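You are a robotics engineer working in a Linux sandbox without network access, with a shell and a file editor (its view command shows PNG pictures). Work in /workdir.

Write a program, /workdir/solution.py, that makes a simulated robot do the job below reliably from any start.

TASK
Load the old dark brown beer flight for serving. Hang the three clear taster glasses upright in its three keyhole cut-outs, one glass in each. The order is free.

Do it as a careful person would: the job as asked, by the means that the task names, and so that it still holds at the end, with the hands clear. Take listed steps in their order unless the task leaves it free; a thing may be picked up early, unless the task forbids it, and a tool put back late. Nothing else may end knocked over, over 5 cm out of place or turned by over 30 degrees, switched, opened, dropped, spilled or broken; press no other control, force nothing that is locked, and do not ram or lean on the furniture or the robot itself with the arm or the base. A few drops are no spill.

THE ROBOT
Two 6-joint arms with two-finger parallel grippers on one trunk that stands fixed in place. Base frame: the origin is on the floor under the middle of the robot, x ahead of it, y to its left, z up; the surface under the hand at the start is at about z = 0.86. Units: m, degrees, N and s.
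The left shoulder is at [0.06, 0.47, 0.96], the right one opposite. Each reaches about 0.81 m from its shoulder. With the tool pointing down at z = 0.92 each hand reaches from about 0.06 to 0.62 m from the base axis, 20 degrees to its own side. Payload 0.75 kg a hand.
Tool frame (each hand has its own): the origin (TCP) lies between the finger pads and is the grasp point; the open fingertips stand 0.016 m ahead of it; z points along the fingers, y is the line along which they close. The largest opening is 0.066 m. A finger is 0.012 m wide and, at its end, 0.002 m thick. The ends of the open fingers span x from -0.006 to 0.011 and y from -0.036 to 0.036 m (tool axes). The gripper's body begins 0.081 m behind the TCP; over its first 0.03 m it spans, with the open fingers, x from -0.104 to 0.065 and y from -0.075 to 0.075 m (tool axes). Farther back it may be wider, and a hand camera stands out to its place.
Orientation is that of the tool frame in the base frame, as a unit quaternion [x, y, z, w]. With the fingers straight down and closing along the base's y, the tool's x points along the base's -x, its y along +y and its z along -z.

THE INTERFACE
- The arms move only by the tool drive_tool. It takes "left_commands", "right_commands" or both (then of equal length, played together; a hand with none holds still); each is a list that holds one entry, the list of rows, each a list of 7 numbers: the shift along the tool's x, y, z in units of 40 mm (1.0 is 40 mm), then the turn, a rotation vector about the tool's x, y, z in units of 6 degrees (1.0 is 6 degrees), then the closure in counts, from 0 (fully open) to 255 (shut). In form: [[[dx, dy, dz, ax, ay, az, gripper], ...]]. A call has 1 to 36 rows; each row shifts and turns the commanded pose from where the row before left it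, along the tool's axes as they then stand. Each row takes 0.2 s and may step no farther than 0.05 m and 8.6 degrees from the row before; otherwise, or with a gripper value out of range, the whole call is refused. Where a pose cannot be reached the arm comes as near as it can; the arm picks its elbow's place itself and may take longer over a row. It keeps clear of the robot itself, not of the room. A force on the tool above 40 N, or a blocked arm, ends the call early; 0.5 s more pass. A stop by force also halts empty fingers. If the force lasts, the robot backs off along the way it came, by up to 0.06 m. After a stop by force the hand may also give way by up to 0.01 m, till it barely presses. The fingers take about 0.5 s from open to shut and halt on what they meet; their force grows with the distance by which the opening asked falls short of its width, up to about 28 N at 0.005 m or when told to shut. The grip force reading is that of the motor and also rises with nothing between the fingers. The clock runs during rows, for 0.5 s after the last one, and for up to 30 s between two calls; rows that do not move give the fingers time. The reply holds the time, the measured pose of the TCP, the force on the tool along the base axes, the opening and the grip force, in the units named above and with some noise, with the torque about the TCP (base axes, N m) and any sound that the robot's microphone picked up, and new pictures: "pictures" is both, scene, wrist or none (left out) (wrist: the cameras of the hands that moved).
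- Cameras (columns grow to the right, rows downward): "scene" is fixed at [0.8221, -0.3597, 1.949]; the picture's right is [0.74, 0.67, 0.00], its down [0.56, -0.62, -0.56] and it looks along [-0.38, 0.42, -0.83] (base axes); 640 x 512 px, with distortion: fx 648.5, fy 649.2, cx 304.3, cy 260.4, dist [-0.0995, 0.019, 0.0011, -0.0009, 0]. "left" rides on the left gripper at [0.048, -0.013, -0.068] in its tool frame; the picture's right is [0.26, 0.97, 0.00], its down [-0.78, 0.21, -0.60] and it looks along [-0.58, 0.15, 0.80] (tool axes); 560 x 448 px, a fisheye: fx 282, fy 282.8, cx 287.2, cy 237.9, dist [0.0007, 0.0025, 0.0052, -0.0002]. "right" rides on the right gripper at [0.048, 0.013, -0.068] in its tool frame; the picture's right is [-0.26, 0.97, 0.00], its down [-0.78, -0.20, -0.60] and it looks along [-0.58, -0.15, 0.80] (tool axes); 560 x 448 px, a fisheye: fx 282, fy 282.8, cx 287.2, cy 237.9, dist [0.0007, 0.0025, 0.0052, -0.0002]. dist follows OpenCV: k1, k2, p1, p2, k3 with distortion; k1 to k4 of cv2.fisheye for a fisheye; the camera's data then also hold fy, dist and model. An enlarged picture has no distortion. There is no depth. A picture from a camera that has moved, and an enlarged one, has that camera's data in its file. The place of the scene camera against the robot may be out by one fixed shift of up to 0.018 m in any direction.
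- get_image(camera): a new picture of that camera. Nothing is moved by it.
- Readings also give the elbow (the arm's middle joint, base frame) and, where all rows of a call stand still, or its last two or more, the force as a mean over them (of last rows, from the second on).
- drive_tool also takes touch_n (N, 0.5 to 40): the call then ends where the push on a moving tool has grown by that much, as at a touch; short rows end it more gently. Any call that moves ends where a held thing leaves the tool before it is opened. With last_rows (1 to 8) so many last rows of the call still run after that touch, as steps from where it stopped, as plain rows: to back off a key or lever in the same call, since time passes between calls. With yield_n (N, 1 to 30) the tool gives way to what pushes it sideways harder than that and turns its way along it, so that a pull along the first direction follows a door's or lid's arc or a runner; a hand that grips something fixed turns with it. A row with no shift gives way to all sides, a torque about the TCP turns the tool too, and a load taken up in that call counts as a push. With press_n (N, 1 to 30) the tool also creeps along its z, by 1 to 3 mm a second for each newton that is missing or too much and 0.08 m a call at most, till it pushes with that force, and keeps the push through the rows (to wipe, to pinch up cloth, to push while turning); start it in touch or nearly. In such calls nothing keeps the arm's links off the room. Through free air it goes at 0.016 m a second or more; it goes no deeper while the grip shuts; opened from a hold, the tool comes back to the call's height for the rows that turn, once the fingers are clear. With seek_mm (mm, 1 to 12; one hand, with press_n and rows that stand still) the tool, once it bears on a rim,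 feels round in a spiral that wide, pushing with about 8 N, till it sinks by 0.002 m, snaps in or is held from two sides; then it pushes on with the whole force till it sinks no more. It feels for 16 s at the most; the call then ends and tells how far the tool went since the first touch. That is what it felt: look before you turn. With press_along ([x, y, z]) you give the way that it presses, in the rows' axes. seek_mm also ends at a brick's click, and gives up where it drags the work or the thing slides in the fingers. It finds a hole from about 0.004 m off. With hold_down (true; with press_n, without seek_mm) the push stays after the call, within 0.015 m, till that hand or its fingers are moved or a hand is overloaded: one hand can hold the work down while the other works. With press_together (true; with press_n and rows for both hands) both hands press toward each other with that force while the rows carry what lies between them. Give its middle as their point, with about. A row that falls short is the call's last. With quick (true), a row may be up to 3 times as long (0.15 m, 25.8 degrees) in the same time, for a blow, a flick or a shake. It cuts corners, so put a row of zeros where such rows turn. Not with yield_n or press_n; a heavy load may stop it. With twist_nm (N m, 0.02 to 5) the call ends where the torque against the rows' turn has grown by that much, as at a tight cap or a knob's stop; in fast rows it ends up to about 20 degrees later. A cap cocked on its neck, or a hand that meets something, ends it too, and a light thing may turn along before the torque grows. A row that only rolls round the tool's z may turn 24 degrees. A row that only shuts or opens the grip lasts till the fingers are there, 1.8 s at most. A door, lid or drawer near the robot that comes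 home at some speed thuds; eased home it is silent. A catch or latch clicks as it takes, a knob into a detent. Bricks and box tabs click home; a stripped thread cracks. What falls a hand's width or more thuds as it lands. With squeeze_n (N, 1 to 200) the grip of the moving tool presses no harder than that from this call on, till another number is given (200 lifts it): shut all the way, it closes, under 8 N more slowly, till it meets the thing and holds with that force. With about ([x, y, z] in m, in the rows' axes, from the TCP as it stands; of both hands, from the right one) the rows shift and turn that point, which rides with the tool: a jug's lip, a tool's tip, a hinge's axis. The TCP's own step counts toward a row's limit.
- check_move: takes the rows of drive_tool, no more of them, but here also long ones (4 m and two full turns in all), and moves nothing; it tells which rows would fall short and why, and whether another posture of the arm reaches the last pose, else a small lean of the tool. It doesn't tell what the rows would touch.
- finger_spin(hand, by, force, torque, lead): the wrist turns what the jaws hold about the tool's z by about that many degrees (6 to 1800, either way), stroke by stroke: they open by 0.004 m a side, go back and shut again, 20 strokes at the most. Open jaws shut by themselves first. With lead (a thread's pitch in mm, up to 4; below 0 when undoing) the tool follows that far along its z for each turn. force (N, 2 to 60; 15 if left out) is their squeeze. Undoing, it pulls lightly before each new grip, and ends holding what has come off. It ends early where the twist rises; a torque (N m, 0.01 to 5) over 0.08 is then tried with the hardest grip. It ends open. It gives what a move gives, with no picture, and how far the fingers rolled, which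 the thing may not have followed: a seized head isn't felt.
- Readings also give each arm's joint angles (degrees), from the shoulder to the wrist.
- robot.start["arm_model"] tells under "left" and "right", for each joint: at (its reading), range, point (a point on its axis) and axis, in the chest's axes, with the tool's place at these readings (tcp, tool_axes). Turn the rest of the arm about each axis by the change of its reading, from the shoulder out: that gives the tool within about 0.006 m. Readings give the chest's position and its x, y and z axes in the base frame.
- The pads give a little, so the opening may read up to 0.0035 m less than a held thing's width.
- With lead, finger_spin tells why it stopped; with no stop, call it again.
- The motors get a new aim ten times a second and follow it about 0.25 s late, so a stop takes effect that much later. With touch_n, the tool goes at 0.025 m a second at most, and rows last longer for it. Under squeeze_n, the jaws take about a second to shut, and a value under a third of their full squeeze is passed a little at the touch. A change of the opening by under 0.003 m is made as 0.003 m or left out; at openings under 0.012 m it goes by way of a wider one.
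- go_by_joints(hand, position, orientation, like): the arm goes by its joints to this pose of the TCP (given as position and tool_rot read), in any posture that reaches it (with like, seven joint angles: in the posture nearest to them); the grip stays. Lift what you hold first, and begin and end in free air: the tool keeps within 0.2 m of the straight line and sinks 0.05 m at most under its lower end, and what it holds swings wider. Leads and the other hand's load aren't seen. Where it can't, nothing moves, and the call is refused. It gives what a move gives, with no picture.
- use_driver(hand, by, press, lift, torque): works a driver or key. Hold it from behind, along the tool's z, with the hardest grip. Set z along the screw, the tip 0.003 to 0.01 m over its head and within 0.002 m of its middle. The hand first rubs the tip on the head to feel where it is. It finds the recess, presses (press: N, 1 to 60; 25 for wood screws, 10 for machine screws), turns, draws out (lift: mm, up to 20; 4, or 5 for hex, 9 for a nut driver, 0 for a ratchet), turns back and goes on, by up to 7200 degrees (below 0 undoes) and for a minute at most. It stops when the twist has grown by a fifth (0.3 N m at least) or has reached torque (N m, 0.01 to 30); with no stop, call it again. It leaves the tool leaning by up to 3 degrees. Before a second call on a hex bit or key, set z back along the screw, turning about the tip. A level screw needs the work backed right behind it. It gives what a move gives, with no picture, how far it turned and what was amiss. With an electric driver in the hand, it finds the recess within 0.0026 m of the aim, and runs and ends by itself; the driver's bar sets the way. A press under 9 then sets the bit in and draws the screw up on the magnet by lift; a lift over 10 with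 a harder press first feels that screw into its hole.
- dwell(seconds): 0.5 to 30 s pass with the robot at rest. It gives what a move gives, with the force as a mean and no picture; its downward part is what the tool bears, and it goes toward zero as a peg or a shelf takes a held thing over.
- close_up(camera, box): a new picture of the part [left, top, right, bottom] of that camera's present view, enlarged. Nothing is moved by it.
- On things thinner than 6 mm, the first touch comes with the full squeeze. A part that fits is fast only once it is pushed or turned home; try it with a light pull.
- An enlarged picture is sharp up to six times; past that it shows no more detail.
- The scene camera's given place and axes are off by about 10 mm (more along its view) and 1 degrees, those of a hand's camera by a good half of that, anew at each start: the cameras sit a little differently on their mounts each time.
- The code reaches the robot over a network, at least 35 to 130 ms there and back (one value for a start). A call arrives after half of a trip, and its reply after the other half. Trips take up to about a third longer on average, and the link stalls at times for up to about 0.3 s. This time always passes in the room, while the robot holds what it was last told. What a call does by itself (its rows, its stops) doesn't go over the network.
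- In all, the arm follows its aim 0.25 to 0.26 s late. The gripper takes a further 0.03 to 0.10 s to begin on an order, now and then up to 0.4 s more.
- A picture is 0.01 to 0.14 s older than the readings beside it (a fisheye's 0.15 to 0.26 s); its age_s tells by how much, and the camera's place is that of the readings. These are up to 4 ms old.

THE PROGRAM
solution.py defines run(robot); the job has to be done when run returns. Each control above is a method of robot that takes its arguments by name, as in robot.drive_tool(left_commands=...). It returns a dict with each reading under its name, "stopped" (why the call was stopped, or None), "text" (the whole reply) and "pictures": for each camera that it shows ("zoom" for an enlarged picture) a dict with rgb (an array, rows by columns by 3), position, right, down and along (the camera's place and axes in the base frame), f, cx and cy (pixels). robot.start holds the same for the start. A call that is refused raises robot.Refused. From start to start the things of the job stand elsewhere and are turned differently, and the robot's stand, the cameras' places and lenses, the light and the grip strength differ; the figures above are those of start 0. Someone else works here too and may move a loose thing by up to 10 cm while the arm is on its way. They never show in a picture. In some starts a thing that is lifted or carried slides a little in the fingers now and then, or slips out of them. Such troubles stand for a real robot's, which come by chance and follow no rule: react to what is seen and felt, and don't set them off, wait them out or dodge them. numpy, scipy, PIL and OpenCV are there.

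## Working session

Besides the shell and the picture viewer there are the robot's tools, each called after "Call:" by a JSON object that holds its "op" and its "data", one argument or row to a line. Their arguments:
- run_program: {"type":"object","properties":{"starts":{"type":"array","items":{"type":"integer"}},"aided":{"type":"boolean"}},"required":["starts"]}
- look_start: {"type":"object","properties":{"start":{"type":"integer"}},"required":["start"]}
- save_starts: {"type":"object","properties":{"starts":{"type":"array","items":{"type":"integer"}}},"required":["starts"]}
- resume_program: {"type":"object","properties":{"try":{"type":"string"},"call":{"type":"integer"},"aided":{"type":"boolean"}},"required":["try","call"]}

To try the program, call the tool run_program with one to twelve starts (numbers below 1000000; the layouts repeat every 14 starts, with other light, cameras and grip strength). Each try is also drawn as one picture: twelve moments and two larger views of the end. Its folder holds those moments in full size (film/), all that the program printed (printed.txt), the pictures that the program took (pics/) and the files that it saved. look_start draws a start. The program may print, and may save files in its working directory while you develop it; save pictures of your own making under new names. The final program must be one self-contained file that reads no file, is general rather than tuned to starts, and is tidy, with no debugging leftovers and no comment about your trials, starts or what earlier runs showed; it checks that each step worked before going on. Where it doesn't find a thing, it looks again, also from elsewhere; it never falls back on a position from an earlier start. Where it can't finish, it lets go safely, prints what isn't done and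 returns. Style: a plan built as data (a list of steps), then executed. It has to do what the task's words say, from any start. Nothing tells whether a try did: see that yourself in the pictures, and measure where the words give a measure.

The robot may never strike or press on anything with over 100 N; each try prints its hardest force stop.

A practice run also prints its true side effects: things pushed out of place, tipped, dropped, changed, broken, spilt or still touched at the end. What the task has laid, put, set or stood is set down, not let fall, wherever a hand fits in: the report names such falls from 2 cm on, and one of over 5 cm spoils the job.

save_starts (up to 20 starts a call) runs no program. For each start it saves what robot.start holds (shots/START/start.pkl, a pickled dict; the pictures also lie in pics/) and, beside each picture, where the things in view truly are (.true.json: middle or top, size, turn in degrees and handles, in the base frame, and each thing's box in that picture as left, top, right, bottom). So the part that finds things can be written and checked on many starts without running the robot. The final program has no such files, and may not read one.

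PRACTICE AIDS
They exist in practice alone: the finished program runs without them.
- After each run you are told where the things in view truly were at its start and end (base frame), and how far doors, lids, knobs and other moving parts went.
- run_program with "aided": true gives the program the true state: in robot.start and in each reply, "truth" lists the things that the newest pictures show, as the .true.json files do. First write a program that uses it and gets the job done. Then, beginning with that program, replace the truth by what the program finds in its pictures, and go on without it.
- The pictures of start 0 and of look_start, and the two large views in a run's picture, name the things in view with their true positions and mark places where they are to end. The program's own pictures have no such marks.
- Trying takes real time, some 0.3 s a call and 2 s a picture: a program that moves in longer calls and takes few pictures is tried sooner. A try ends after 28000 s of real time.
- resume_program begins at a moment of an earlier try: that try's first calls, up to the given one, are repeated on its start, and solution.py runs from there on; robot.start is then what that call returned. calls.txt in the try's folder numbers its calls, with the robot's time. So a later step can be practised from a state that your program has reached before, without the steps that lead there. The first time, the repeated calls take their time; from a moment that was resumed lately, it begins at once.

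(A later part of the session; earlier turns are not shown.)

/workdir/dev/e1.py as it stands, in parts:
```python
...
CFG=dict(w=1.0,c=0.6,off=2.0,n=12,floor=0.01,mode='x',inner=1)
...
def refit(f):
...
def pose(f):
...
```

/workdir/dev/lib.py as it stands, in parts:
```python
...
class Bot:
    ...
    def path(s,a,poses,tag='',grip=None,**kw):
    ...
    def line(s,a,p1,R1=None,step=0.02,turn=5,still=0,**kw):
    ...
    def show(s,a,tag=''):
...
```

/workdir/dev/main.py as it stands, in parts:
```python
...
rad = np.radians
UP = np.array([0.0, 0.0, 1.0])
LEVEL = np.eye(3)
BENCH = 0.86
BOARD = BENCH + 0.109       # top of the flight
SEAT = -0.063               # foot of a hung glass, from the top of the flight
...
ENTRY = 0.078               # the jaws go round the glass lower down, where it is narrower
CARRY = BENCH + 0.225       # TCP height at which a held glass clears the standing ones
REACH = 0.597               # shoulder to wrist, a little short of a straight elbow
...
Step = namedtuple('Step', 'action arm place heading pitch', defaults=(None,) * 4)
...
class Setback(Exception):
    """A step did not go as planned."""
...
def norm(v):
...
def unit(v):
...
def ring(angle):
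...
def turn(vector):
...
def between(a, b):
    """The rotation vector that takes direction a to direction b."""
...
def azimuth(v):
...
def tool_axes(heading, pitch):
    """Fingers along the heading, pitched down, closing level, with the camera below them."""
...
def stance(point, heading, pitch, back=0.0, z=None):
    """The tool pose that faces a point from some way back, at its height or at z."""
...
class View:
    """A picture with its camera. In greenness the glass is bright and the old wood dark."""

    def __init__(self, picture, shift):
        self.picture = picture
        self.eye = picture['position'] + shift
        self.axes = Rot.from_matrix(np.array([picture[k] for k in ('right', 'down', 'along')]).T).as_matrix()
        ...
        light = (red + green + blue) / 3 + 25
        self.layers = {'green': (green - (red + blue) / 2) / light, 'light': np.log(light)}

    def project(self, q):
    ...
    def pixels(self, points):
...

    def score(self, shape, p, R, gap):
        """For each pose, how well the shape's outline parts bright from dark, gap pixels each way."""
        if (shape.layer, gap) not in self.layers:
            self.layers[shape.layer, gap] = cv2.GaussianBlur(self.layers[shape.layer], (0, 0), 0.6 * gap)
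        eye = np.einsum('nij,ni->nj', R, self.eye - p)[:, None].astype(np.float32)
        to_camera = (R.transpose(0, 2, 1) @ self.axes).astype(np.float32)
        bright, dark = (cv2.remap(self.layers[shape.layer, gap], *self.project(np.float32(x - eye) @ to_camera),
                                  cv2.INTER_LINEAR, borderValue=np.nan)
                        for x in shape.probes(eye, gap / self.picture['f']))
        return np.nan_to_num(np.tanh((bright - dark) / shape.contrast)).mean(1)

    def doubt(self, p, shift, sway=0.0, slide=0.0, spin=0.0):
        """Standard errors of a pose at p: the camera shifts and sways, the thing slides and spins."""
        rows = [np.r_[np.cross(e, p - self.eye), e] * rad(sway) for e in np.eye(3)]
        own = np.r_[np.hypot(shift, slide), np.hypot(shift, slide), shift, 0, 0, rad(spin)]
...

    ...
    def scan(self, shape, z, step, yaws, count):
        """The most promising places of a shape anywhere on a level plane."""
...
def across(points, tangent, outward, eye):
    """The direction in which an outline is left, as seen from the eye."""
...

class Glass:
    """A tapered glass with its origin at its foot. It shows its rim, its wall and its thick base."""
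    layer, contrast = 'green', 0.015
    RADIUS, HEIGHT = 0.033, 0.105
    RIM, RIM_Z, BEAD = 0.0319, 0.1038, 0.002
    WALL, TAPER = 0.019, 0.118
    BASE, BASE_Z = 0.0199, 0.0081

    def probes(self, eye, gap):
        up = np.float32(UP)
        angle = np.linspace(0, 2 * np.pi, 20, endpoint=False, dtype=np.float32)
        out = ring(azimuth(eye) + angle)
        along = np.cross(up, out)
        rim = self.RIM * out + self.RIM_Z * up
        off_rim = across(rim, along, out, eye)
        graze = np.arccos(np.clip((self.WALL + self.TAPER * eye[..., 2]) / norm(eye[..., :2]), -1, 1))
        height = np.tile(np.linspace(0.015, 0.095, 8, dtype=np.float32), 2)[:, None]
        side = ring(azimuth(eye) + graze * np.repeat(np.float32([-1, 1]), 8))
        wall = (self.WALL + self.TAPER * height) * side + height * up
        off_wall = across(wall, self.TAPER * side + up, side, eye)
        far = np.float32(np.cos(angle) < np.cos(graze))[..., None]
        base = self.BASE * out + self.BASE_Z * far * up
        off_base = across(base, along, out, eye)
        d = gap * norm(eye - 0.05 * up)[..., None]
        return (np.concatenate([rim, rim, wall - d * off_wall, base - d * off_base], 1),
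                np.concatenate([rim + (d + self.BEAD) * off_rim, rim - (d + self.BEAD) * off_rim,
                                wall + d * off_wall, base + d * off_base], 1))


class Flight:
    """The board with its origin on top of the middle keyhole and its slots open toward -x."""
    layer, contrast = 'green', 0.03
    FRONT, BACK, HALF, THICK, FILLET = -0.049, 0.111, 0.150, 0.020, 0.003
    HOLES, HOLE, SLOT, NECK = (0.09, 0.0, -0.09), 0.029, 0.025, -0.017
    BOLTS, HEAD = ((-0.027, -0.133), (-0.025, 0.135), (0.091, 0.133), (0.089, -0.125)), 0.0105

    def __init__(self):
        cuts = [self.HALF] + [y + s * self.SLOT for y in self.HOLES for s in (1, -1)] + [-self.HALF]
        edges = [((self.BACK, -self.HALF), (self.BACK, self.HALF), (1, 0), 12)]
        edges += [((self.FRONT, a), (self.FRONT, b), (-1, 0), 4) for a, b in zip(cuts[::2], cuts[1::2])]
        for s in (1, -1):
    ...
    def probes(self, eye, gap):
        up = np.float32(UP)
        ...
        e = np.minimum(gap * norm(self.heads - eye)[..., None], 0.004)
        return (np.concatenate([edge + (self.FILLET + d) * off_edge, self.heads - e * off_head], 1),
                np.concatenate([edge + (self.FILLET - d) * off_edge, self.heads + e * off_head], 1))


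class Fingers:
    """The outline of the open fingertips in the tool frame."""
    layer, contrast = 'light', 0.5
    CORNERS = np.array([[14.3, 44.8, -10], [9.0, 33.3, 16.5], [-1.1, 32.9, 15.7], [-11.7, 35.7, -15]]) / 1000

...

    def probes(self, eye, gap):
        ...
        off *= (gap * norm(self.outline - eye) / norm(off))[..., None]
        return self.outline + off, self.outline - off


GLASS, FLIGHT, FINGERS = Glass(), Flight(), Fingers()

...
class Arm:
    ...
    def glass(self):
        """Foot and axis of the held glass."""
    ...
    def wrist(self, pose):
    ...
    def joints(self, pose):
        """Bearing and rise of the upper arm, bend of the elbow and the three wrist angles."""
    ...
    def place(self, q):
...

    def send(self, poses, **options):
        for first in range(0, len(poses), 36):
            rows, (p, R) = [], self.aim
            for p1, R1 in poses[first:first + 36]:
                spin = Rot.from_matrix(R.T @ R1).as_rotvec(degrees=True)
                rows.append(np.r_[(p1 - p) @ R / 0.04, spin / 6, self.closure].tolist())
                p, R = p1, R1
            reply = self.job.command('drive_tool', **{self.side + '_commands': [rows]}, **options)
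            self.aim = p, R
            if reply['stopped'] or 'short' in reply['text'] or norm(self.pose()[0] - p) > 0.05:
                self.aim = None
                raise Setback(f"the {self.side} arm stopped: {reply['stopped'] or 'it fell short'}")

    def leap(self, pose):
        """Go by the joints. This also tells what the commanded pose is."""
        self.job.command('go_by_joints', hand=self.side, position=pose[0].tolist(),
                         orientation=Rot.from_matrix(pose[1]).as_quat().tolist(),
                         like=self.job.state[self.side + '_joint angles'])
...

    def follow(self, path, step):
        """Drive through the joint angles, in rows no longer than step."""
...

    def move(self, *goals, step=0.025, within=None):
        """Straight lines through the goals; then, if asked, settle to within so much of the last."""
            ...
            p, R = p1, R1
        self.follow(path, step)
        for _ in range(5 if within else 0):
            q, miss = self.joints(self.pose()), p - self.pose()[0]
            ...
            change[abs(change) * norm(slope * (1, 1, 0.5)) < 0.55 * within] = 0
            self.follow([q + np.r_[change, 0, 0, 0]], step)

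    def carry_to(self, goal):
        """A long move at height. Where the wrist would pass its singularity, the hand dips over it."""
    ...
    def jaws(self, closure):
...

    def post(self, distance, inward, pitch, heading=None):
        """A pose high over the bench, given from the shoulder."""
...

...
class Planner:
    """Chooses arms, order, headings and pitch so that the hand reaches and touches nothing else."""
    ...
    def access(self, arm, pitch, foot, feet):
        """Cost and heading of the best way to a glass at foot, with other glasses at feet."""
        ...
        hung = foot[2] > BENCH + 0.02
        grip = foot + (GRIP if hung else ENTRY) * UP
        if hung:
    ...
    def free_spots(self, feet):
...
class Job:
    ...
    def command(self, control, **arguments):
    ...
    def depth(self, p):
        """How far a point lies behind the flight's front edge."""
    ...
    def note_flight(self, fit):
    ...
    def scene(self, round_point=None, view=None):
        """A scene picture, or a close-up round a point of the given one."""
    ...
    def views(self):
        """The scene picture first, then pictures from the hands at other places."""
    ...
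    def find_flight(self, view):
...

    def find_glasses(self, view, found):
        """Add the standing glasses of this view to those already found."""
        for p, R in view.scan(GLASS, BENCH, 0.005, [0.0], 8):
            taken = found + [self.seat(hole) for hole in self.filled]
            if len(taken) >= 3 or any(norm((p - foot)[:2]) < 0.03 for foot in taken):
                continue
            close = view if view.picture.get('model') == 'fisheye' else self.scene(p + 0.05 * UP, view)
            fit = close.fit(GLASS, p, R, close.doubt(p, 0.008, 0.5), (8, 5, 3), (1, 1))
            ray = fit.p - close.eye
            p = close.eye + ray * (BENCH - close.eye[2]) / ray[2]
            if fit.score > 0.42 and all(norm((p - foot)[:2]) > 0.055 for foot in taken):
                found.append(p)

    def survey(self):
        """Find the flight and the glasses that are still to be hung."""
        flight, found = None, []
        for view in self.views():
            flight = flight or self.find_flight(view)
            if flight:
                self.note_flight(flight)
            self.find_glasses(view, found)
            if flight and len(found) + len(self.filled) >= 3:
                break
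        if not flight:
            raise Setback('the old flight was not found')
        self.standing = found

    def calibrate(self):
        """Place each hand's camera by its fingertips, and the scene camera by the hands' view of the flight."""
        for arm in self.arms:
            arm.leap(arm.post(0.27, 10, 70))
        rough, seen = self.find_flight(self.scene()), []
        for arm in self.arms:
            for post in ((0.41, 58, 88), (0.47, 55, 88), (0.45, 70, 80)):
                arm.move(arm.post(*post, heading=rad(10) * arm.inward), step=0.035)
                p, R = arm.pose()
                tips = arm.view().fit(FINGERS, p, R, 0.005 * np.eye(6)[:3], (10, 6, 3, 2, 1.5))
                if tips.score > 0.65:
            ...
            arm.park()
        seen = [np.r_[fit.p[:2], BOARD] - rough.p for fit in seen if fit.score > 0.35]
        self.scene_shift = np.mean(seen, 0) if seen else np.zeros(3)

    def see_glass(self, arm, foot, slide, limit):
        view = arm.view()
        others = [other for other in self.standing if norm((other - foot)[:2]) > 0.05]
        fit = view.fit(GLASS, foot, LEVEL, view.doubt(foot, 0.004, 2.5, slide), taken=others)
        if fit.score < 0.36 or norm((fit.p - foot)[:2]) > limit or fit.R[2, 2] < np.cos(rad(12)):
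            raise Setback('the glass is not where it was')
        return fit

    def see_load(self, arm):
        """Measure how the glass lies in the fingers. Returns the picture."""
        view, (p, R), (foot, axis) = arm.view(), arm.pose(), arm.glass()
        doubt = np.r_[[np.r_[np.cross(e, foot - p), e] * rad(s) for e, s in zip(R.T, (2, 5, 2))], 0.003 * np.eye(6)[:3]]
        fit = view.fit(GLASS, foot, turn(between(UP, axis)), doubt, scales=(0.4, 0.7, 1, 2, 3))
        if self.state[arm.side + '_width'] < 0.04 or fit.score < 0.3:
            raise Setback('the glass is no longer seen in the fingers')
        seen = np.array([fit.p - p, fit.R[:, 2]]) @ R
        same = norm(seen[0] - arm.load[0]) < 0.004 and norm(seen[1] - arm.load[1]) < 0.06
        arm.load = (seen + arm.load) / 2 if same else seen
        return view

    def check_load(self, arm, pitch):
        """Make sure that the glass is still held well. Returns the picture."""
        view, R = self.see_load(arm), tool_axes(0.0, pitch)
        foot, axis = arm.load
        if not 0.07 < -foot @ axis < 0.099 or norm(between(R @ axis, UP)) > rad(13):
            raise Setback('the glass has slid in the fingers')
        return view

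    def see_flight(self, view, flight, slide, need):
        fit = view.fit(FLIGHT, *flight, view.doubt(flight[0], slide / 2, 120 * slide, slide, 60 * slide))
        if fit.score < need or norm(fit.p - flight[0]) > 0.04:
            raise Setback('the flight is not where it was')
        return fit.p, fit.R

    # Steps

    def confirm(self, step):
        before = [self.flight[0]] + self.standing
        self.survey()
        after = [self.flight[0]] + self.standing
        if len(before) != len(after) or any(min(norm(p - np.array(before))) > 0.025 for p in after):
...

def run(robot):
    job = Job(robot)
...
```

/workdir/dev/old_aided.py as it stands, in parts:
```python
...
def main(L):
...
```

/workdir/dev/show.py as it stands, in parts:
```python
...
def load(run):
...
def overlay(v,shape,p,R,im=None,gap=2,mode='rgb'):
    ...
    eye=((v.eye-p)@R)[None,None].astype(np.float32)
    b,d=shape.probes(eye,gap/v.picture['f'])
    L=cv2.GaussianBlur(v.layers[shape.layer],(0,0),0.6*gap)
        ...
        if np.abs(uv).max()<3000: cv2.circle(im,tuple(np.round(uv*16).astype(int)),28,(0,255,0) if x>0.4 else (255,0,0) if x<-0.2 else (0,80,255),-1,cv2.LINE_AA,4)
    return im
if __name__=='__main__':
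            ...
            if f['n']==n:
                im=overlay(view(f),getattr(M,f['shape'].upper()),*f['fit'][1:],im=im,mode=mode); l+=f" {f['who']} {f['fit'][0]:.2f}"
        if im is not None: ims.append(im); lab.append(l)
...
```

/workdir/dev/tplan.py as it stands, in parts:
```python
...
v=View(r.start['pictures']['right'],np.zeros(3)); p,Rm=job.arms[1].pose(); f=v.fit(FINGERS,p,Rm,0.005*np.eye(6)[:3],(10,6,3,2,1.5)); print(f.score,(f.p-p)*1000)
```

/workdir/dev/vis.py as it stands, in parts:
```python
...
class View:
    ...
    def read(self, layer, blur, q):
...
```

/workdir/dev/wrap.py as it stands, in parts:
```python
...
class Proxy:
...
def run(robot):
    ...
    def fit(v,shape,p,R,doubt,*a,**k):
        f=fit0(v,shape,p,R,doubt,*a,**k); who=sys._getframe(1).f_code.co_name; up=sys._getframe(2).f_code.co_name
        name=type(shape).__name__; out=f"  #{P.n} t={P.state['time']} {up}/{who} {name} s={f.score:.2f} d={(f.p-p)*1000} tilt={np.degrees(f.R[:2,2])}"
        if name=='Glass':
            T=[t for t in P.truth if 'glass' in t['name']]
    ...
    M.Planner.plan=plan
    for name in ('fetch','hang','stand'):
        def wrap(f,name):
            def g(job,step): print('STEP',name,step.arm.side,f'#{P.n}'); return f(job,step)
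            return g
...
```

```bash
cd /workdir; cat > dev/e2.py <<'EOF'
import os; os.environ['OMP_NUM_THREADS']='1'; os.environ['OPENBLAS_NUM_THREADS']='1'
import sys; sys.path.insert(0,'dev')
from e1 import *
import multiprocessing as mp
cv2.setNumThreads(1)
F=[]
for run in ('010_start0','010_start1','010_start2','010_start3'):
    F+=[dict(f,run=run) for f in load(run) if f['shape']=='Glass' and f['who']=='see_load']
# sequences: consecutive loads in free air
seqs=[]; last=None
for i,f in enumerate(F):
    side=min(('left','right'),key=lambda x:norm(np.array(f['state'][x+'_position'])-f['eye'])); w=f['state'][side+'_width']
    key=(f['run'],side,w)
    if last is None or key[:2]!=last[:2] or abs(w-last[2])>0.00015 or f['n']-n>8: seqs.append([])
    seqs[-1].append(i); last=key; n=f['n']
seqs=[s for s in seqs if len(s)>=4]
def job(a):
    CFG.update(a[1]); f=F[a[0]]; x=refit(f); p,R=pose(f); return np.r_[(x.p-p)@R*1000,np.degrees(x.R[:,2]@R)[1],np.degrees(np.arctan2(*(-x.R[:,2]@R)[[2,0]])),x.score]
if __name__=='__main__':
    print(len(seqs),sum(map(len,seqs)))
    base=dict(CFG)
    with mp.Pool(2) as P:
        for c in eval(sys.argv[1]):
            cfg=dict(base,**c); res=[]; sc=[]
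            for s in seqs:
                X=np.array(P.map(job,[(i,cfg) for i in s])); res.append(X[:,:5]-np.median(X[:,:5],0)); sc+=list(X[:,5])
            res=np.concatenate(res); print(c,'rms',np.round(np.sqrt((res**2).mean(0)),2).tolist(),'max',abs(res).max(0),'score',np.round(np.percentile(sc,[0,10,50]),2).tolist(),flush=True)
EOF
time python dev/e2.py "[dict(w=0),dict(),dict(w=2),dict(w=2,mode='iso'),dict(w=2,mode='xx'),dict(w=2,mode='lap'),dict(w=2,off=3),dict(w=2,inner=0),dict(w=2,floor=0.003)]"
```

```text
21 153
{'w': 0} rms [0.81, 0.8, 1.3, 0.44, 1.26] max [5.4 2.6 6.6 2.2 9.1] score [0.43, 0.48, 0.56]
{} rms [0.92, 0.53, 1.14, 0.4, 1.39] max [5.  3.2 5.5 1.9 8.9] score [0.49, 0.59, 0.68]
{'w': 2} rms [0.65, 0.53, 1.1, 0.42, 0.85] max [3.3 1.9 5.2 1.3 3.2] score [0.58, 0.69, 0.81]
{'w': 2, 'mode': 'iso'} rms [0.62, 0.5, 1.07, 0.39, 0.79] max [3.3 1.9 5.2 1.4 3.2] score [0.58, 0.72, 0.8]
{'w': 2, 'mode': 'xx'} rms [0.59, 0.42, 1.12, 0.27, 0.76] max [3.4 1.8 5.7 0.9 3.4] score [0.64, 0.78, 0.89]
{'w': 2, 'mode': 'lap'} rms [0.59, 0.37, 1.1, 0.25, 0.79] max [3.3 1.5 5.4 0.9 3.3] score [0.67, 0.76, 0.87]
{'w': 2, 'off': 3} rms [0.73, 0.53, 1.18, 0.41, 0.99] max [4.5 2.  6.  1.6 3.9] score [0.56, 0.71, 0.86]
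{'w': 2, 'inner': 0} rms [0.63, 0.5, 1.17, 0.4, 0.82] max [3.7 2.2 5.3 1.6 3.7] score [0.62, 0.78, 0.93]
{'w': 2, 'floor': 0.003} rms [0.66, 0.55, 1.12, 0.4, 0.88] max [3.3 2.3 4.7 1.7 3.3] score [0.59, 0.71, 0.82]
real	6m8.623s
user	11m19.800s
sys	0m0.578s
```

```bash
cd /workdir; cp dev/main.py dev/main_v2.py; python - <<'EOF'
s=open('dev/main.py').read()
def rep(a,b,n=1):
    global s
    assert s.count(a)==n,(a,s.count(a))
    s=s.replace(a,b)
def span(a,b,new):
    global s
    i=s.index(a); j=s.index(b,i) if b else len(s)
    s=s[:i]+new+s[j:]
span('SEAT = ','CARRY =','''SEAT = -0.0605              # foot of a hung glass, from the top of the flight
GRIP = 0.080                # TCP over the foot of a held glass
SHY = 0.003                 # TCP short of its axis, so that the open fingers have room round it
''')
rep('CARRY = BENCH + 0.225 ','CARRY = BENCH + 0.225 ')
rep('''        self.layers = {'green': (green - (red + blue) / 2) / light, 'light': np.log(light)}
''','''        grain = abs(cv2.Laplacian(cv2.GaussianBlur(np.log(light), (0, 0), 0.6), cv2.CV_32F))
        self.layers = {'green': (green - (red + blue) / 2) / light, 'light': np.log(light),
                       'grain': np.log(cv2.GaussianBlur(grain, (0, 0), 1) + 0.01)}
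''')
rep('''"""A picture with its camera. In greenness the glass is bright and the old wood dark."""''',
'''"""A picture with its camera. Glass is bright and old wood dark in green; fine lines are bright in grain."""''')
span('    def score(self, shape','    def doubt(','''    def score(self, shape, p, R, gap):
        """For each pose, how well the shape's outline parts bright from dark, gap pixels each way."""
        eye = np.einsum('nij,ni->nj', R, self.eye - p)[:, None].astype(np.float32)
        to_camera = (R.transpose(0, 2, 1) @ self.axes).astype(np.float32)
        votes = []
        for layer, contrast, *probes in shape.probes(eye, gap / self.picture['f']):
            if (layer, gap) not in self.layers:
                self.layers[layer, gap] = cv2.GaussianBlur(self.layers[layer], (0, 0), 0.6 * gap)
            bright, dark = (cv2.remap(self.layers[layer, gap], *self.project(np.float32(x - eye) @ to_camera),
                                      cv2.INTER_LINEAR, borderValue=np.nan) for x in probes)
            votes.append(np.tanh((bright - dark) / contrast))
        return np.nan_to_num(np.concatenate(votes, 1)).mean(1)

''')
span('class Glass:','class Flight:','''class Glass:
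    """A tapered glass with its origin at its foot. It shows its rim, its wall and its thick base."""
    RADIUS, HEIGHT = 0.033, 0.105
    RIM, RIM_Z, BEAD = 0.0319, 0.1038, 0.002
    INSIDE, OUTSIDE, TAPER = 0.019, 0.021, 0.118
    BASE, BASE_Z = 0.0199, 0.0081

    def graze(self, eye, radius):
        return np.arccos(np.clip((radius + self.TAPER * eye[..., 2]) / norm(eye[..., :2]), -1, 1))

    def wall(self, eye, radius, heights):
        """Points up both sides of the wall as the eye sees it, and the way out from them."""
        up, height = np.float32(UP), np.float32(np.tile(heights, 2))[:, None]
        side = ring(azimuth(eye) + self.graze(eye, radius) * np.repeat(np.float32([-1, 1]), len(heights)))
        wall = (radius + self.TAPER * height) * side + height * up
        return wall, across(wall, self.TAPER * side + up, side, eye)

    def probes(self, eye, gap):
        up = np.float32(UP)
        angle = np.linspace(0, 2 * np.pi, 20, endpoint=False, dtype=np.float32)
        out = ring(azimuth(eye) + angle)
        along = np.cross(up, out)
        rim = self.RIM * out + self.RIM_Z * up
        off_rim = across(rim, along, out, eye)
        wall, off_wall = self.wall(eye, self.INSIDE, np.linspace(0.015, 0.095, 8))
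        far = np.float32(np.cos(angle) < np.cos(self.graze(eye, self.INSIDE)))[..., None]
        base = self.BASE * out + self.BASE_Z * far * up
        off_base = across(base, along, out, eye)
        d = gap * norm(eye - 0.05 * up)[..., None]
        yield ('green', 0.015, np.concatenate([rim, rim, wall - d * off_wall, base - d * off_base], 1),
               np.concatenate([rim + (d + self.BEAD) * off_rim, rim - (d + self.BEAD) * off_rim,
                               wall + d * off_wall, base + d * off_base], 1))


class NearGlass(Glass):
    """From close by, the outside of the wall also shows as a fine line."""

    def probes(self, eye, gap):
        yield from super().probes(eye, gap)
        wall, off = self.wall(eye, self.OUTSIDE, np.linspace(0.008, 0.09, 12))
        off = 2 * gap * norm(wall - eye)[..., None] * off
        yield 'grain', 0.6, np.concatenate([wall, wall], 1), np.concatenate([wall + off, wall - off], 1)


''')
rep("    layer, contrast = 'green', 0.03\n","")
rep('''        return (np.concatenate([edge + (self.FILLET + d) * off_edge, self.heads - e * off_head], 1),
                np.concatenate''','''        yield ('green', 0.03, np.concatenate([edge + (self.FILLET + d) * off_edge, self.heads - e * off_head], 1),
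               np.concatenate''')
rep("    layer, contrast = 'light', 0.5\n","")
rep("        return self.outline + off, self.outline - off","        yield 'light', 0.5, self.outline + off, self.outline - off")
rep("GLASS, FLIGHT, FINGERS = Glass(), Flight(), Fingers()","GLASS, NEAR_GLASS, FLIGHT, FINGERS = Glass(), NearGlass(), Flight(), Fingers()")
# arm
span('    def send(self','    def leap(','''    def send(self, poses, **options):
        """Drive through these commanded poses. Returns whether the arm could take them all."""
        for first in range(0, len(poses), 36):
            rows, (p, R) = [], self.aim
            for p1, R1 in poses[first:first + 36]:
                spin = Rot.from_matrix(R.T @ R1).as_rotvec(degrees=True)
                rows.append(np.r_[(p1 - p) @ R / 0.04, spin / 6, self.closure].tolist())
                p, R = p1, R1
            reply = self.job.command('drive_tool', **{self.side + '_commands': [rows]}, **options)
            self.aim = None if reply['stopped'] or 'out of reach' in reply['text'] else (p, R)
            if reply['stopped']:
                raise Setback(f"the {self.side} arm was stopped: {reply['stopped']}")
            if self.aim is None:
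                return False
        return True

''')
span('    def follow(self','    def move(','''    def follow(self, path, step, learn):
        """Drive through the joint angles, in rows no longer than step. In free air, learn from the miss."""
        if self.aim is None:
            self.leap(self.pose())
        here = self.joints(self.pose())
        lag, way, rows = self.joints(self.aim) - here, np.zeros(6), []
        for a, b in zip([here] + path, path):
            (p, R), (p1, R1) = self.place(a), self.place(b)
            count = max(norm(p1 - p) / step, Rot.from_matrix(R.T @ R1).magnitude() / 0.09, abs(b - a).max() / 0.14)
            moving = abs(b - a) > rad(0.03)
            way = np.where(moving, np.sign(b - a), way)
            before, lag = lag, np.where(moving, np.where(b > a, *self.lag(b)), lag)
            if abs(lag - before).max() > rad(0.4):
                rows.append(a + before + 0.85 * (lag - before))
            rows += list(np.linspace(a, b, int(count) + 2)[1:] + lag)
        taken = self.send([self.place(q) for q in rows + rows[-1:]])
        if norm(self.pose()[0] - self.place(path[-1])[0]) > 0.025:
            self.aim = None
            raise Setback(f'the {self.side} arm fell short')
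        if learn and taken:
            surprise = rows[-1] - self.joints(self.pose()) - self.lag(path[-1])
            went = np.array([way > 0, way < 0]) & (np.arange(6) < 3)
            self.extra_lag = np.clip(self.extra_lag + 0.7 * went * surprise, -rad(0.7), rad(0.7))

''')
rep('''    def move(self, *goals, step=0.025, within=None):''','''    def move(self, *goals, step=0.025, within=None, free=True):''')
rep("        self.follow(path, step)\n","        self.follow(path, step, free)\n")
rep("self.follow([q + np.r_[change, 0, 0, 0]], step)","self.follow([q + np.r_[change, 0, 0, 0]], step, free)")
rep('''    def post(self''','''    def facing(self, point, heading, pitch, back, z=None):
        """A stance, pitched less where the arm would not reach it otherwise."""
        poses = [stance(point, heading, pitch - flatter, back, z) for flatter in rad(np.arange(0, 40, 2))]
        return next((pose for pose in poses if norm(self.wrist(pose)) < REACH), poses[0])

    def post(self''')
rep("grip = foot + (GRIP if hung else ENTRY) * UP","grip = foot + GRIP * UP")
# job
span('    def find_glasses(','    def calibrate(','''    def find_glasses(self, view, found):
        """Add the standing glasses of this view to those already found."""
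        for p, R in view.scan(GLASS, BENCH, 0.005, [0.0], 8):
            taken = found + [self.seat(hole) for hole in self.filled]
            if len(taken) >= 3 or any(norm((p - foot)[:2]) < 0.03 for foot in taken):
                continue
            close = view if view.picture.get('model') == 'fisheye' else self.scene(p + 0.05 * UP, view)
            fit = close.fit(GLASS, p, R, close.doubt(p, 0.008, 0.5), (8, 5, 3), (1, 1))
            ray = fit.p - close.eye
            p = close.eye + ray * (BENCH - close.eye[2]) / ray[2]
            if fit.score > 0.42 and all(norm((p - foot)[:2]) > 0.055 for foot in taken):
                found.append(p)

    def hangs(self, view, hole):
        """Whether a close-up of this scene picture shows a glass in the keyhole."""
        seat = self.seat(hole)
        fit = self.scene(seat + 0.06 * UP, view).fit(GLASS, seat, LEVEL, IN_KEYHOLE, (8, 5, 3), (1, 1))
        return fit.score > 0.42

    def survey(self):
        """Find the flight, the glasses that hang in it and those that are still to be hung."""
        flight, found = None, []
        for view in self.views():
            if not flight:
                flight = self.find_flight(view)
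                if flight:
                    self.note_flight(flight)
                if flight and view.picture.get('model') != 'fisheye':
                    [self.hangs(view, hole) for hole in range(3)]
            self.find_glasses(view, found)
            if flight and len(found) + len(self.filled) >= 3:
                break
        if not flight:
            raise Setback('the old flight was not found')
        self.standing = found

''')
rep("GLASS, NEAR_GLASS, FLIGHT, FINGERS = Glass(), NearGlass(), Flight(), Fingers()\n","""GLASS, NEAR_GLASS, FLIGHT, FINGERS = Glass(), NearGlass(), Flight(), Fingers()
# How a hung glass may lie: it shifts a little, and rocks about the top of the board.
IN_KEYHOLE = np.r_[0.003 * np.eye(6)[:3], [rad(5) * np.r_[np.cross(e, SEAT * UP), e] for e in LEVEL[:2]]]
""")
rep("for fit in seen if fit.score > 0.35]","for fit in seen if fit.score > 0.25]")
span('    def see_glass(',"def run(robot):",'''    def see_glass(self, arm, foot, slide, limit):
        view = arm.view()
        others = [other for other in self.standing if norm((other - foot)[:2]) > 0.05]
        fit = view.fit(NEAR_GLASS, foot, LEVEL, view.doubt(foot, 0.004, 2.5, slide), taken=others)
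        if fit.score < 0.3 or norm((fit.p - foot)[:2]) > limit or fit.R[2, 2] < np.cos(rad(15)):
            raise Setback('the glass is not where it was')
        return fit

    def see_load(self, arm):
        """Measure how the glass lies in the fingers. Returns the picture."""
        view, (p, R), (foot, axis) = arm.view(), arm.pose(), arm.glass()
        doubt = np.r_[[np.r_[np.cross(e, foot - p), e] * rad(s) for e, s in zip(R.T, (2, 5, 2))], 0.003 * np.eye(6)[:3]]
        fit = view.fit(NEAR_GLASS, foot, turn(between(UP, axis)), doubt, scales=(0.4, 0.7, 1, 2, 3))
        seen = np.array([fit.p - p, fit.R[:, 2]]) @ R
        gripped = arm.closure and self.state[arm.side + '_width'] > 0.04
        if fit.score > 0.25 and norm(np.cross(*seen)) < 0.025:
            same = norm(seen[0] - arm.load[0]) < 0.003 and norm(seen[1] - arm.load[1]) < 0.05
            arm.load = (seen + arm.load) / 2 if same else seen
        elif not gripped:
            arm.load = None
            raise Setback('the glass is no longer in the fingers')
        return view

    def check_load(self, arm, pitch):
        """Make sure that the glass is still held well. Returns the picture."""
        view = self.see_load(arm)
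        foot, axis = arm.load
        if abs(GRIP + 0.002 + foot @ axis) > 0.012 or norm(between(tool_axes(0.0, pitch) @ axis, UP)) > rad(13):
            raise Setback('the glass has slid in the fingers')
        return view

    def see_flight(self, view, flight, slide, need):
        fit = view.fit(FLIGHT, *flight, view.doubt(flight[0], slide / 2, 120 * slide, slide, 60 * slide))
        if fit.score < need or norm(fit.p - flight[0]) > 0.04:
            raise Setback('the flight is not where it was')
        return fit.p, fit.R

    # Steps

    def confirm(self, step):
        before = [self.flight[0]] + self.standing
        self.survey()
        after = [self.flight[0]] + self.standing
        if len(before) != len(after) or any(min(norm(p - np.array(before))) > 0.025 for p in after):
            raise Setback('something has been moved')

    def park(self, step):
        step.arm.park()

    def take(self, step, fit, stages):
        """Close in on a glass, with a look at each stage, and grip it."""
        arm, heading, pitch = step.arm, step.heading, step.pitch
        for back, height, lean in stages:
            arm.move(arm.facing(fit.p + height * fit.R[:, 2], heading, lean, back), step=0.012,
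                     within=0.001 if back < 0.04 else 0.004)
            fit = self.see_glass(arm, fit.p, 0.002, 0.025)
        for tries in range(4):
            grip = stance(fit.p + GRIP * fit.R[:, 2], heading, pitch, SHY)
            if norm((grip[0] - arm.pose()[0]) * (1, 1, 0.6)) < 0.002:
                break
            arm.move(grip, step=0.005, within=0.001 if tries else None)
            fit = self.see_glass(arm, fit.p, 0.0, 0.015)
        p, R = arm.pose()
        arm.load = np.array([fit.p - p, fit.R[:, 2]]) @ R
        if not 0.05 < arm.jaws(255) < 0.0655:
            raise Setback('the fingers did not close on the glass')
        self.see_load(arm)

    def fetch(self, step):
        _, arm, foot, heading, pitch = step
        gate = self.gate(foot, heading)
        arm.move(arm.facing(foot, heading, rad(58), gate, BENCH + 0.2))
        fit = self.see_glass(arm, foot, 0.012, 0.04)
        stages = [(gate, 0.16, rad(48)), (gate, 0.13, pitch + rad(5)), (gate, 0.1, pitch), (gate - 0.01, GRIP, pitch)]
        self.take(step, fit, stages + [(back, GRIP, pitch) for back in (0.11, 0.065, 0.03) if back < gate - 0.025])
        self.standing = [other for other in self.standing if norm(other - foot) > 0.04]
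        p, arm.bench = arm.pose()[0], arm.glass()[0][2]
        for back, z in ((0, p[2] + 0.012), (gate - 0.075, p[2] + 0.025), (gate, CARRY)):
            arm.move(stance(p, heading, pitch, back, z), step=0.015 if z == CARRY else 0.008)
            self.check_load(arm, pitch)

    def holding(self, step, foot, axis=UP):
        """The tool pose that has the held glass upright with its foot at this point."""
        arm = step.arm
        for flatter in rad(np.arange(0, 7, 0.5)):
            R = tool_axes(step.heading, step.pitch)
            R = turn(between(R @ arm.load[1], axis)) @ R @ turn([0, -flatter, 0])
            pose = foot - R @ arm.load[0], R
            if norm(arm.wrist(pose)) < REACH:
                break
        return pose

    def over(self, step, flight, back, z):
        """The tool pose that has the foot of the glass this far before its keyhole and over the board."""
        return self.holding(step, self.seat(step.place, flight, z) - back * flight[1][:, 0], flight[1][:, 2])

    def off_seat(self, step, flight):
        return (step.arm.glass()[0] - self.seat(step.place, flight)) @ flight[1]

    def hang(self, step):
        arm, flight = step.arm, self.flight
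        arm.carry_to(self.over(step, flight, 0.14, CARRY - GRIP - BOARD))
        self.check_load(arm, step.pitch)
        fit = self.find_flight(self.scene())
        if fit and norm((fit.p - flight[0])[:2]) > 0.02:
            self.note_flight(fit)
            raise Setback('the flight has been moved')
        for back, z, slide in ((0.12, 0.02, 0.01), (0.085, 0.016, 0.003)):
            arm.move(self.over(step, flight, back, z), step=0.012, within=0.004)
            flight = self.see_flight(self.check_load(arm, step.pitch), flight, slide, 0.15)
        arm.move(self.over(step, flight, 0.02, 0.013), step=0.01)
        for _ in range(3):
            arm.move(self.over(step, flight, 0, 0.008), step=0.006, within=0.001)
            self.check_load(arm, step.pitch)
            if norm(self.off_seat(step, flight)[:2]) < 0.003:
                break
        self.lower(step, flight)
        self.inspect(step, flight)
        self.filled.add(step.place)

    def lower(self, step, flight):
        """Lower the glass in its keyhole until it, or the fingertips, all but touch; then let go."""
        arm = step.arm
        arm.move(self.over(step, flight, 0, -0.03), step=0.006, within=0.0015)
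        for _ in range(3):
            self.see_load(arm)
            z = max(SEAT + 0.002, 0.019 + arm.load[0] @ arm.load[1])
            if self.off_seat(step, flight)[2] < z - SEAT + 0.003:
                break
            arm.move(self.over(step, flight, 0, z), step=0.004, free=False)
        miss = self.off_seat(step, flight)
        if miss[2] > 0.016 or norm(miss[:2]) > 0.012:
            raise Setback('the glass did not go down into its keyhole')
        self.let_go(arm)

    def inspect(self, step, flight):
        """Look at the hung glass from above. Returns how it and the flight lie."""
        arm = step.arm
        arm.move(arm.facing(self.seat(step.place), step.heading, rad(52), 0.17, CARRY), step=0.02)
        view = arm.view()
        flight = self.see_flight(view, flight, 0.006, 0.3)
        seat = self.seat(step.place, flight)
        fit = view.fit(NEAR_GLASS, seat, flight[1], IN_KEYHOLE)
        if fit.score < 0.3 or norm(fit.p - seat) > 0.02:
            raise Setback('the glass is not seen in its keyhole')
        return fit, flight

    def stand(self, step):
        arm = step.arm
        spot = np.r_[step.place[:2], arm.bench]
        if arm.glass()[0][2] > BENCH + 0.05:
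            arm.carry_to(self.holding(step, spot + (CARRY - GRIP - BENCH) * UP))
            self.see_load(arm)
            arm.move(self.holding(step, spot + 0.06 * UP), step=0.012)
        for height in (0.012, -0.004):
            self.see_load(arm)
            arm.move(self.holding(step, spot + height * UP), step=0.012 if height > 0 else 0.004, free=height > 0)
        self.let_go(arm)
        self.standing.append(step.place)

    def let_go(self, arm):
        """Open, centre the fingers on a narrow part of the glass, draw them out, and rise."""
        arm.jaws(0)
        self.see_load(arm)
        (p, R), (foot, axis) = arm.pose(), arm.glass()
        height, back = (p - foot) @ axis, -ring(azimuth(R[:, 2]))
        middle = foot + (GRIP if height > GRIP + 0.004 else height) * axis
        middle += (p - middle) @ back * back
        if norm(middle - p) > 0.001:
            arm.move((middle, R), step=0.004, within=0.001, free=False)
        arm.move((middle + 0.015 * back + 0.001 * UP, R), (middle + 0.045 * back + 0.004 * UP, R), step=0.005, free=False)
        self.see_glass(arm, foot, 0.004, 0.025)
        arm.load = None
        self.rise(arm)

    def rise(self, arm):
        p, R = arm.pose()
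        heading = azimuth(R[:, 2])
        out = p - (self.gate(p, heading) - 0.075) * ring(heading)
        top = np.r_[(out - 0.03 * ring(heading))[:2], CARRY]
        if p[2] < BOARD:
            arm.move((out, R), (top, R), step=0.015)
        elif p[2] < CARRY - 0.02:
            arm.move((np.r_[(p - 0.06 * ring(heading))[:2], CARRY], R), step=0.015)

    def put_down(self, arm):
        """Stand the held glass on the bench: right below if it is still low, or else on a free spot."""
        (p, R), (foot, _) = arm.pose(), arm.glass()
        if foot[2] < BENCH + 0.03:
            return self.stand(Step('stand', arm, np.r_[foot[:2], BENCH], azimuth(R[:, 2]), rad(30)))
        arm.move((p + max(BOARD + 0.03 - foot[2], 0) * UP, R), step=0.01)
        arm.move((arm.pose()[0] - max(self.depth(foot) + 0.09, 0) * self.flight[1][:, 0], R), step=0.015)
        planner, feet = Planner(self), tuple(map(tuple, self.standing))
        _, heading, spot = min((*planner.access(arm, 30, spot, feet), spot) for spot in planner.free_spots(feet))
        self.stand(Step('stand', arm, np.array(spot), heading, rad(30)))

    def clear_hands(self):
        """After a setback: stand a held glass on the bench, and take both arms out of the way."""
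        for arm in self.arms:
            if arm.load is not None:
                self.see_load(arm)
                if not arm.closure:
                    arm.jaws(255)
                self.put_down(arm)
            elif self.flight:
                if arm.closure:
                    arm.jaws(0)
                self.rise(arm)
            arm.park()


''')
open('dev/main.py','w').write(s)
w=open('dev/wrap.py').read()
w=w.replace("if name=='Glass':","if 'Glass' in name:").replace("{name} s=","{name[-6:]} s=").replace("for name in ('fetch','hang','stand'):","for name in ('fetch','hang','stand','lower'):").replace("def g(job,step): print('STEP',name,step.arm.side,f'#{P.n}'); return f(job,step)","def g(job,step,*a): print('STEP',name,step.arm.side,f'#{P.n}'); return f(job,step,*a)")
open('dev/wrap.py','w').write(w)
t=open('dev/show.py').read()
i=t.index("    b,d=shape.probes"); j=t.index("    return im")
t=t[:i]+'''    for layer,c,b,d in shape.probes(eye,gap/v.picture['f']):
        L=cv2.GaussianBlur(v.layers[layer],(0,0),0.6*gap)
        ub,ud=(v.pixels(x[0]@R.T+p).astype(np.float32) for x in (b,d))
        s=np.nan_to_num(np.tanh((cv2.remap(L,ub[None,:,0],ub[None,:,1],cv2.INTER_LINEAR,borderValue=np.nan)-cv2.remap(L,ud[None,:,0],ud[None,:,1],cv2.INTER_LINEAR,borderValue=np.nan))/c))[0]
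        for uv,x in zip((ub+ud)/2,s):
            if np.abs(uv).max()<3000: cv2.circle(im,tuple(np.round(uv*16).astype(int)),24,(0,255,0) if x>0.4 else (255,0,0) if x<-0.2 else (0,80,255),-1,cv2.LINE_AA,4)
'''+t[j:]
t=t.replace("getattr(M,f['shape'].upper())","getattr(M,f['shape'])()")
open('dev/show.py','w').write(t)
EOF
cat > dev/e3.py <<'EOF'
# scores of see_glass with the near model: true prior vs. wrong prior
import os; os.environ['OMP_NUM_THREADS']='1'; os.environ['OPENBLAS_NUM_THREADS']='1'
import sys; sys.path.insert(0,'dev')
from show import *
from main import *
import multiprocessing as mp
cv2.setNumThreads(1)
F=[f for run in ('010_start0','010_start2','010_start3') for f in load(run) if f['who']=='see_glass']
def job(i):
    f=F[i]; v=view(f); a,k=f['args']; x=v.fit(NEAR_GLASS,f['p'],f['R'],f['doubt'],*a,**k)
    T=[np.r_[t['centre'][:2],0.86] for t in f['truth'] if 'glass' in t['name']]
    d=norm(x.p-v.eye); side=unit(np.cross(x.p-v.eye,UP)); p=x.p+(-1)**i*0.07*side
    y=v.fit(NEAR_GLASS,p,LEVEL,v.doubt(p,0.004,2.5,0.002)); ok=norm((y.p-p)[:2])<0.025 and y.R[2,2]>np.cos(rad(15))
    return d,f['fit'][0],x.score,y.score*ok
if __name__=='__main__':
    with mp.Pool(2) as P: X=np.array(P.map(job,range(len(F))))
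    for lo,hi in ((0,0.12),(0.12,0.17),(0.17,0.23),(0.23,1)):
        Y=X[(X[:,0]>lo)&(X[:,0]<=hi)]
        if len(Y): print(lo,len(Y),'old',np.round(np.percentile(Y[:,1],[0,50]),2),'new',np.round(np.percentile(Y[:,2],[0,50]),2),'false',np.round(np.percentile(Y[:,3],[50,90,100]),2))
EOF
python dev/e3.py; python dev/tplan.py | cut -c1-250 | sed -n '5p;12p'
```

```text
0 17 old [0.42 0.51] new [0.42 0.54] false [0.16 0.19 0.19]
0.12 24 old [0.46 0.56] new [0.37 0.49] false [0.12 0.25 0.31]
0.17 14 old [0.45 0.62] new [0.38 0.56] false [0.   0.16 0.23]
0.23 10 old [0.61 0.69] new [0.54 0.64] false [0. 0. 0.]
4 1.6s fetch l [0.482 0.034] h-31 sw15 p25 | hang l 1 h-20 sw15 p25 | fetch l [ 0.424 -0.151] h-45 sw15 p30 | hang l 0 h-14 sw15 p30 | fetch r [ 0.673 -0.205] h2 sw-21 p25 | hang r 2 h21 sw-15 p25
11 2.1s fetch l [0.536 0.385] h5 sw15 p30 | hang l 1 h-10 sw21 p30 | fetch l [0.354 0.069] h-39 sw15 p30 | hang l 0 h-8 sw15 p30 | fetch r [ 0.588 -0.054] h17 sw-21 p15 | hang r 2 h29 sw-15 p15
```

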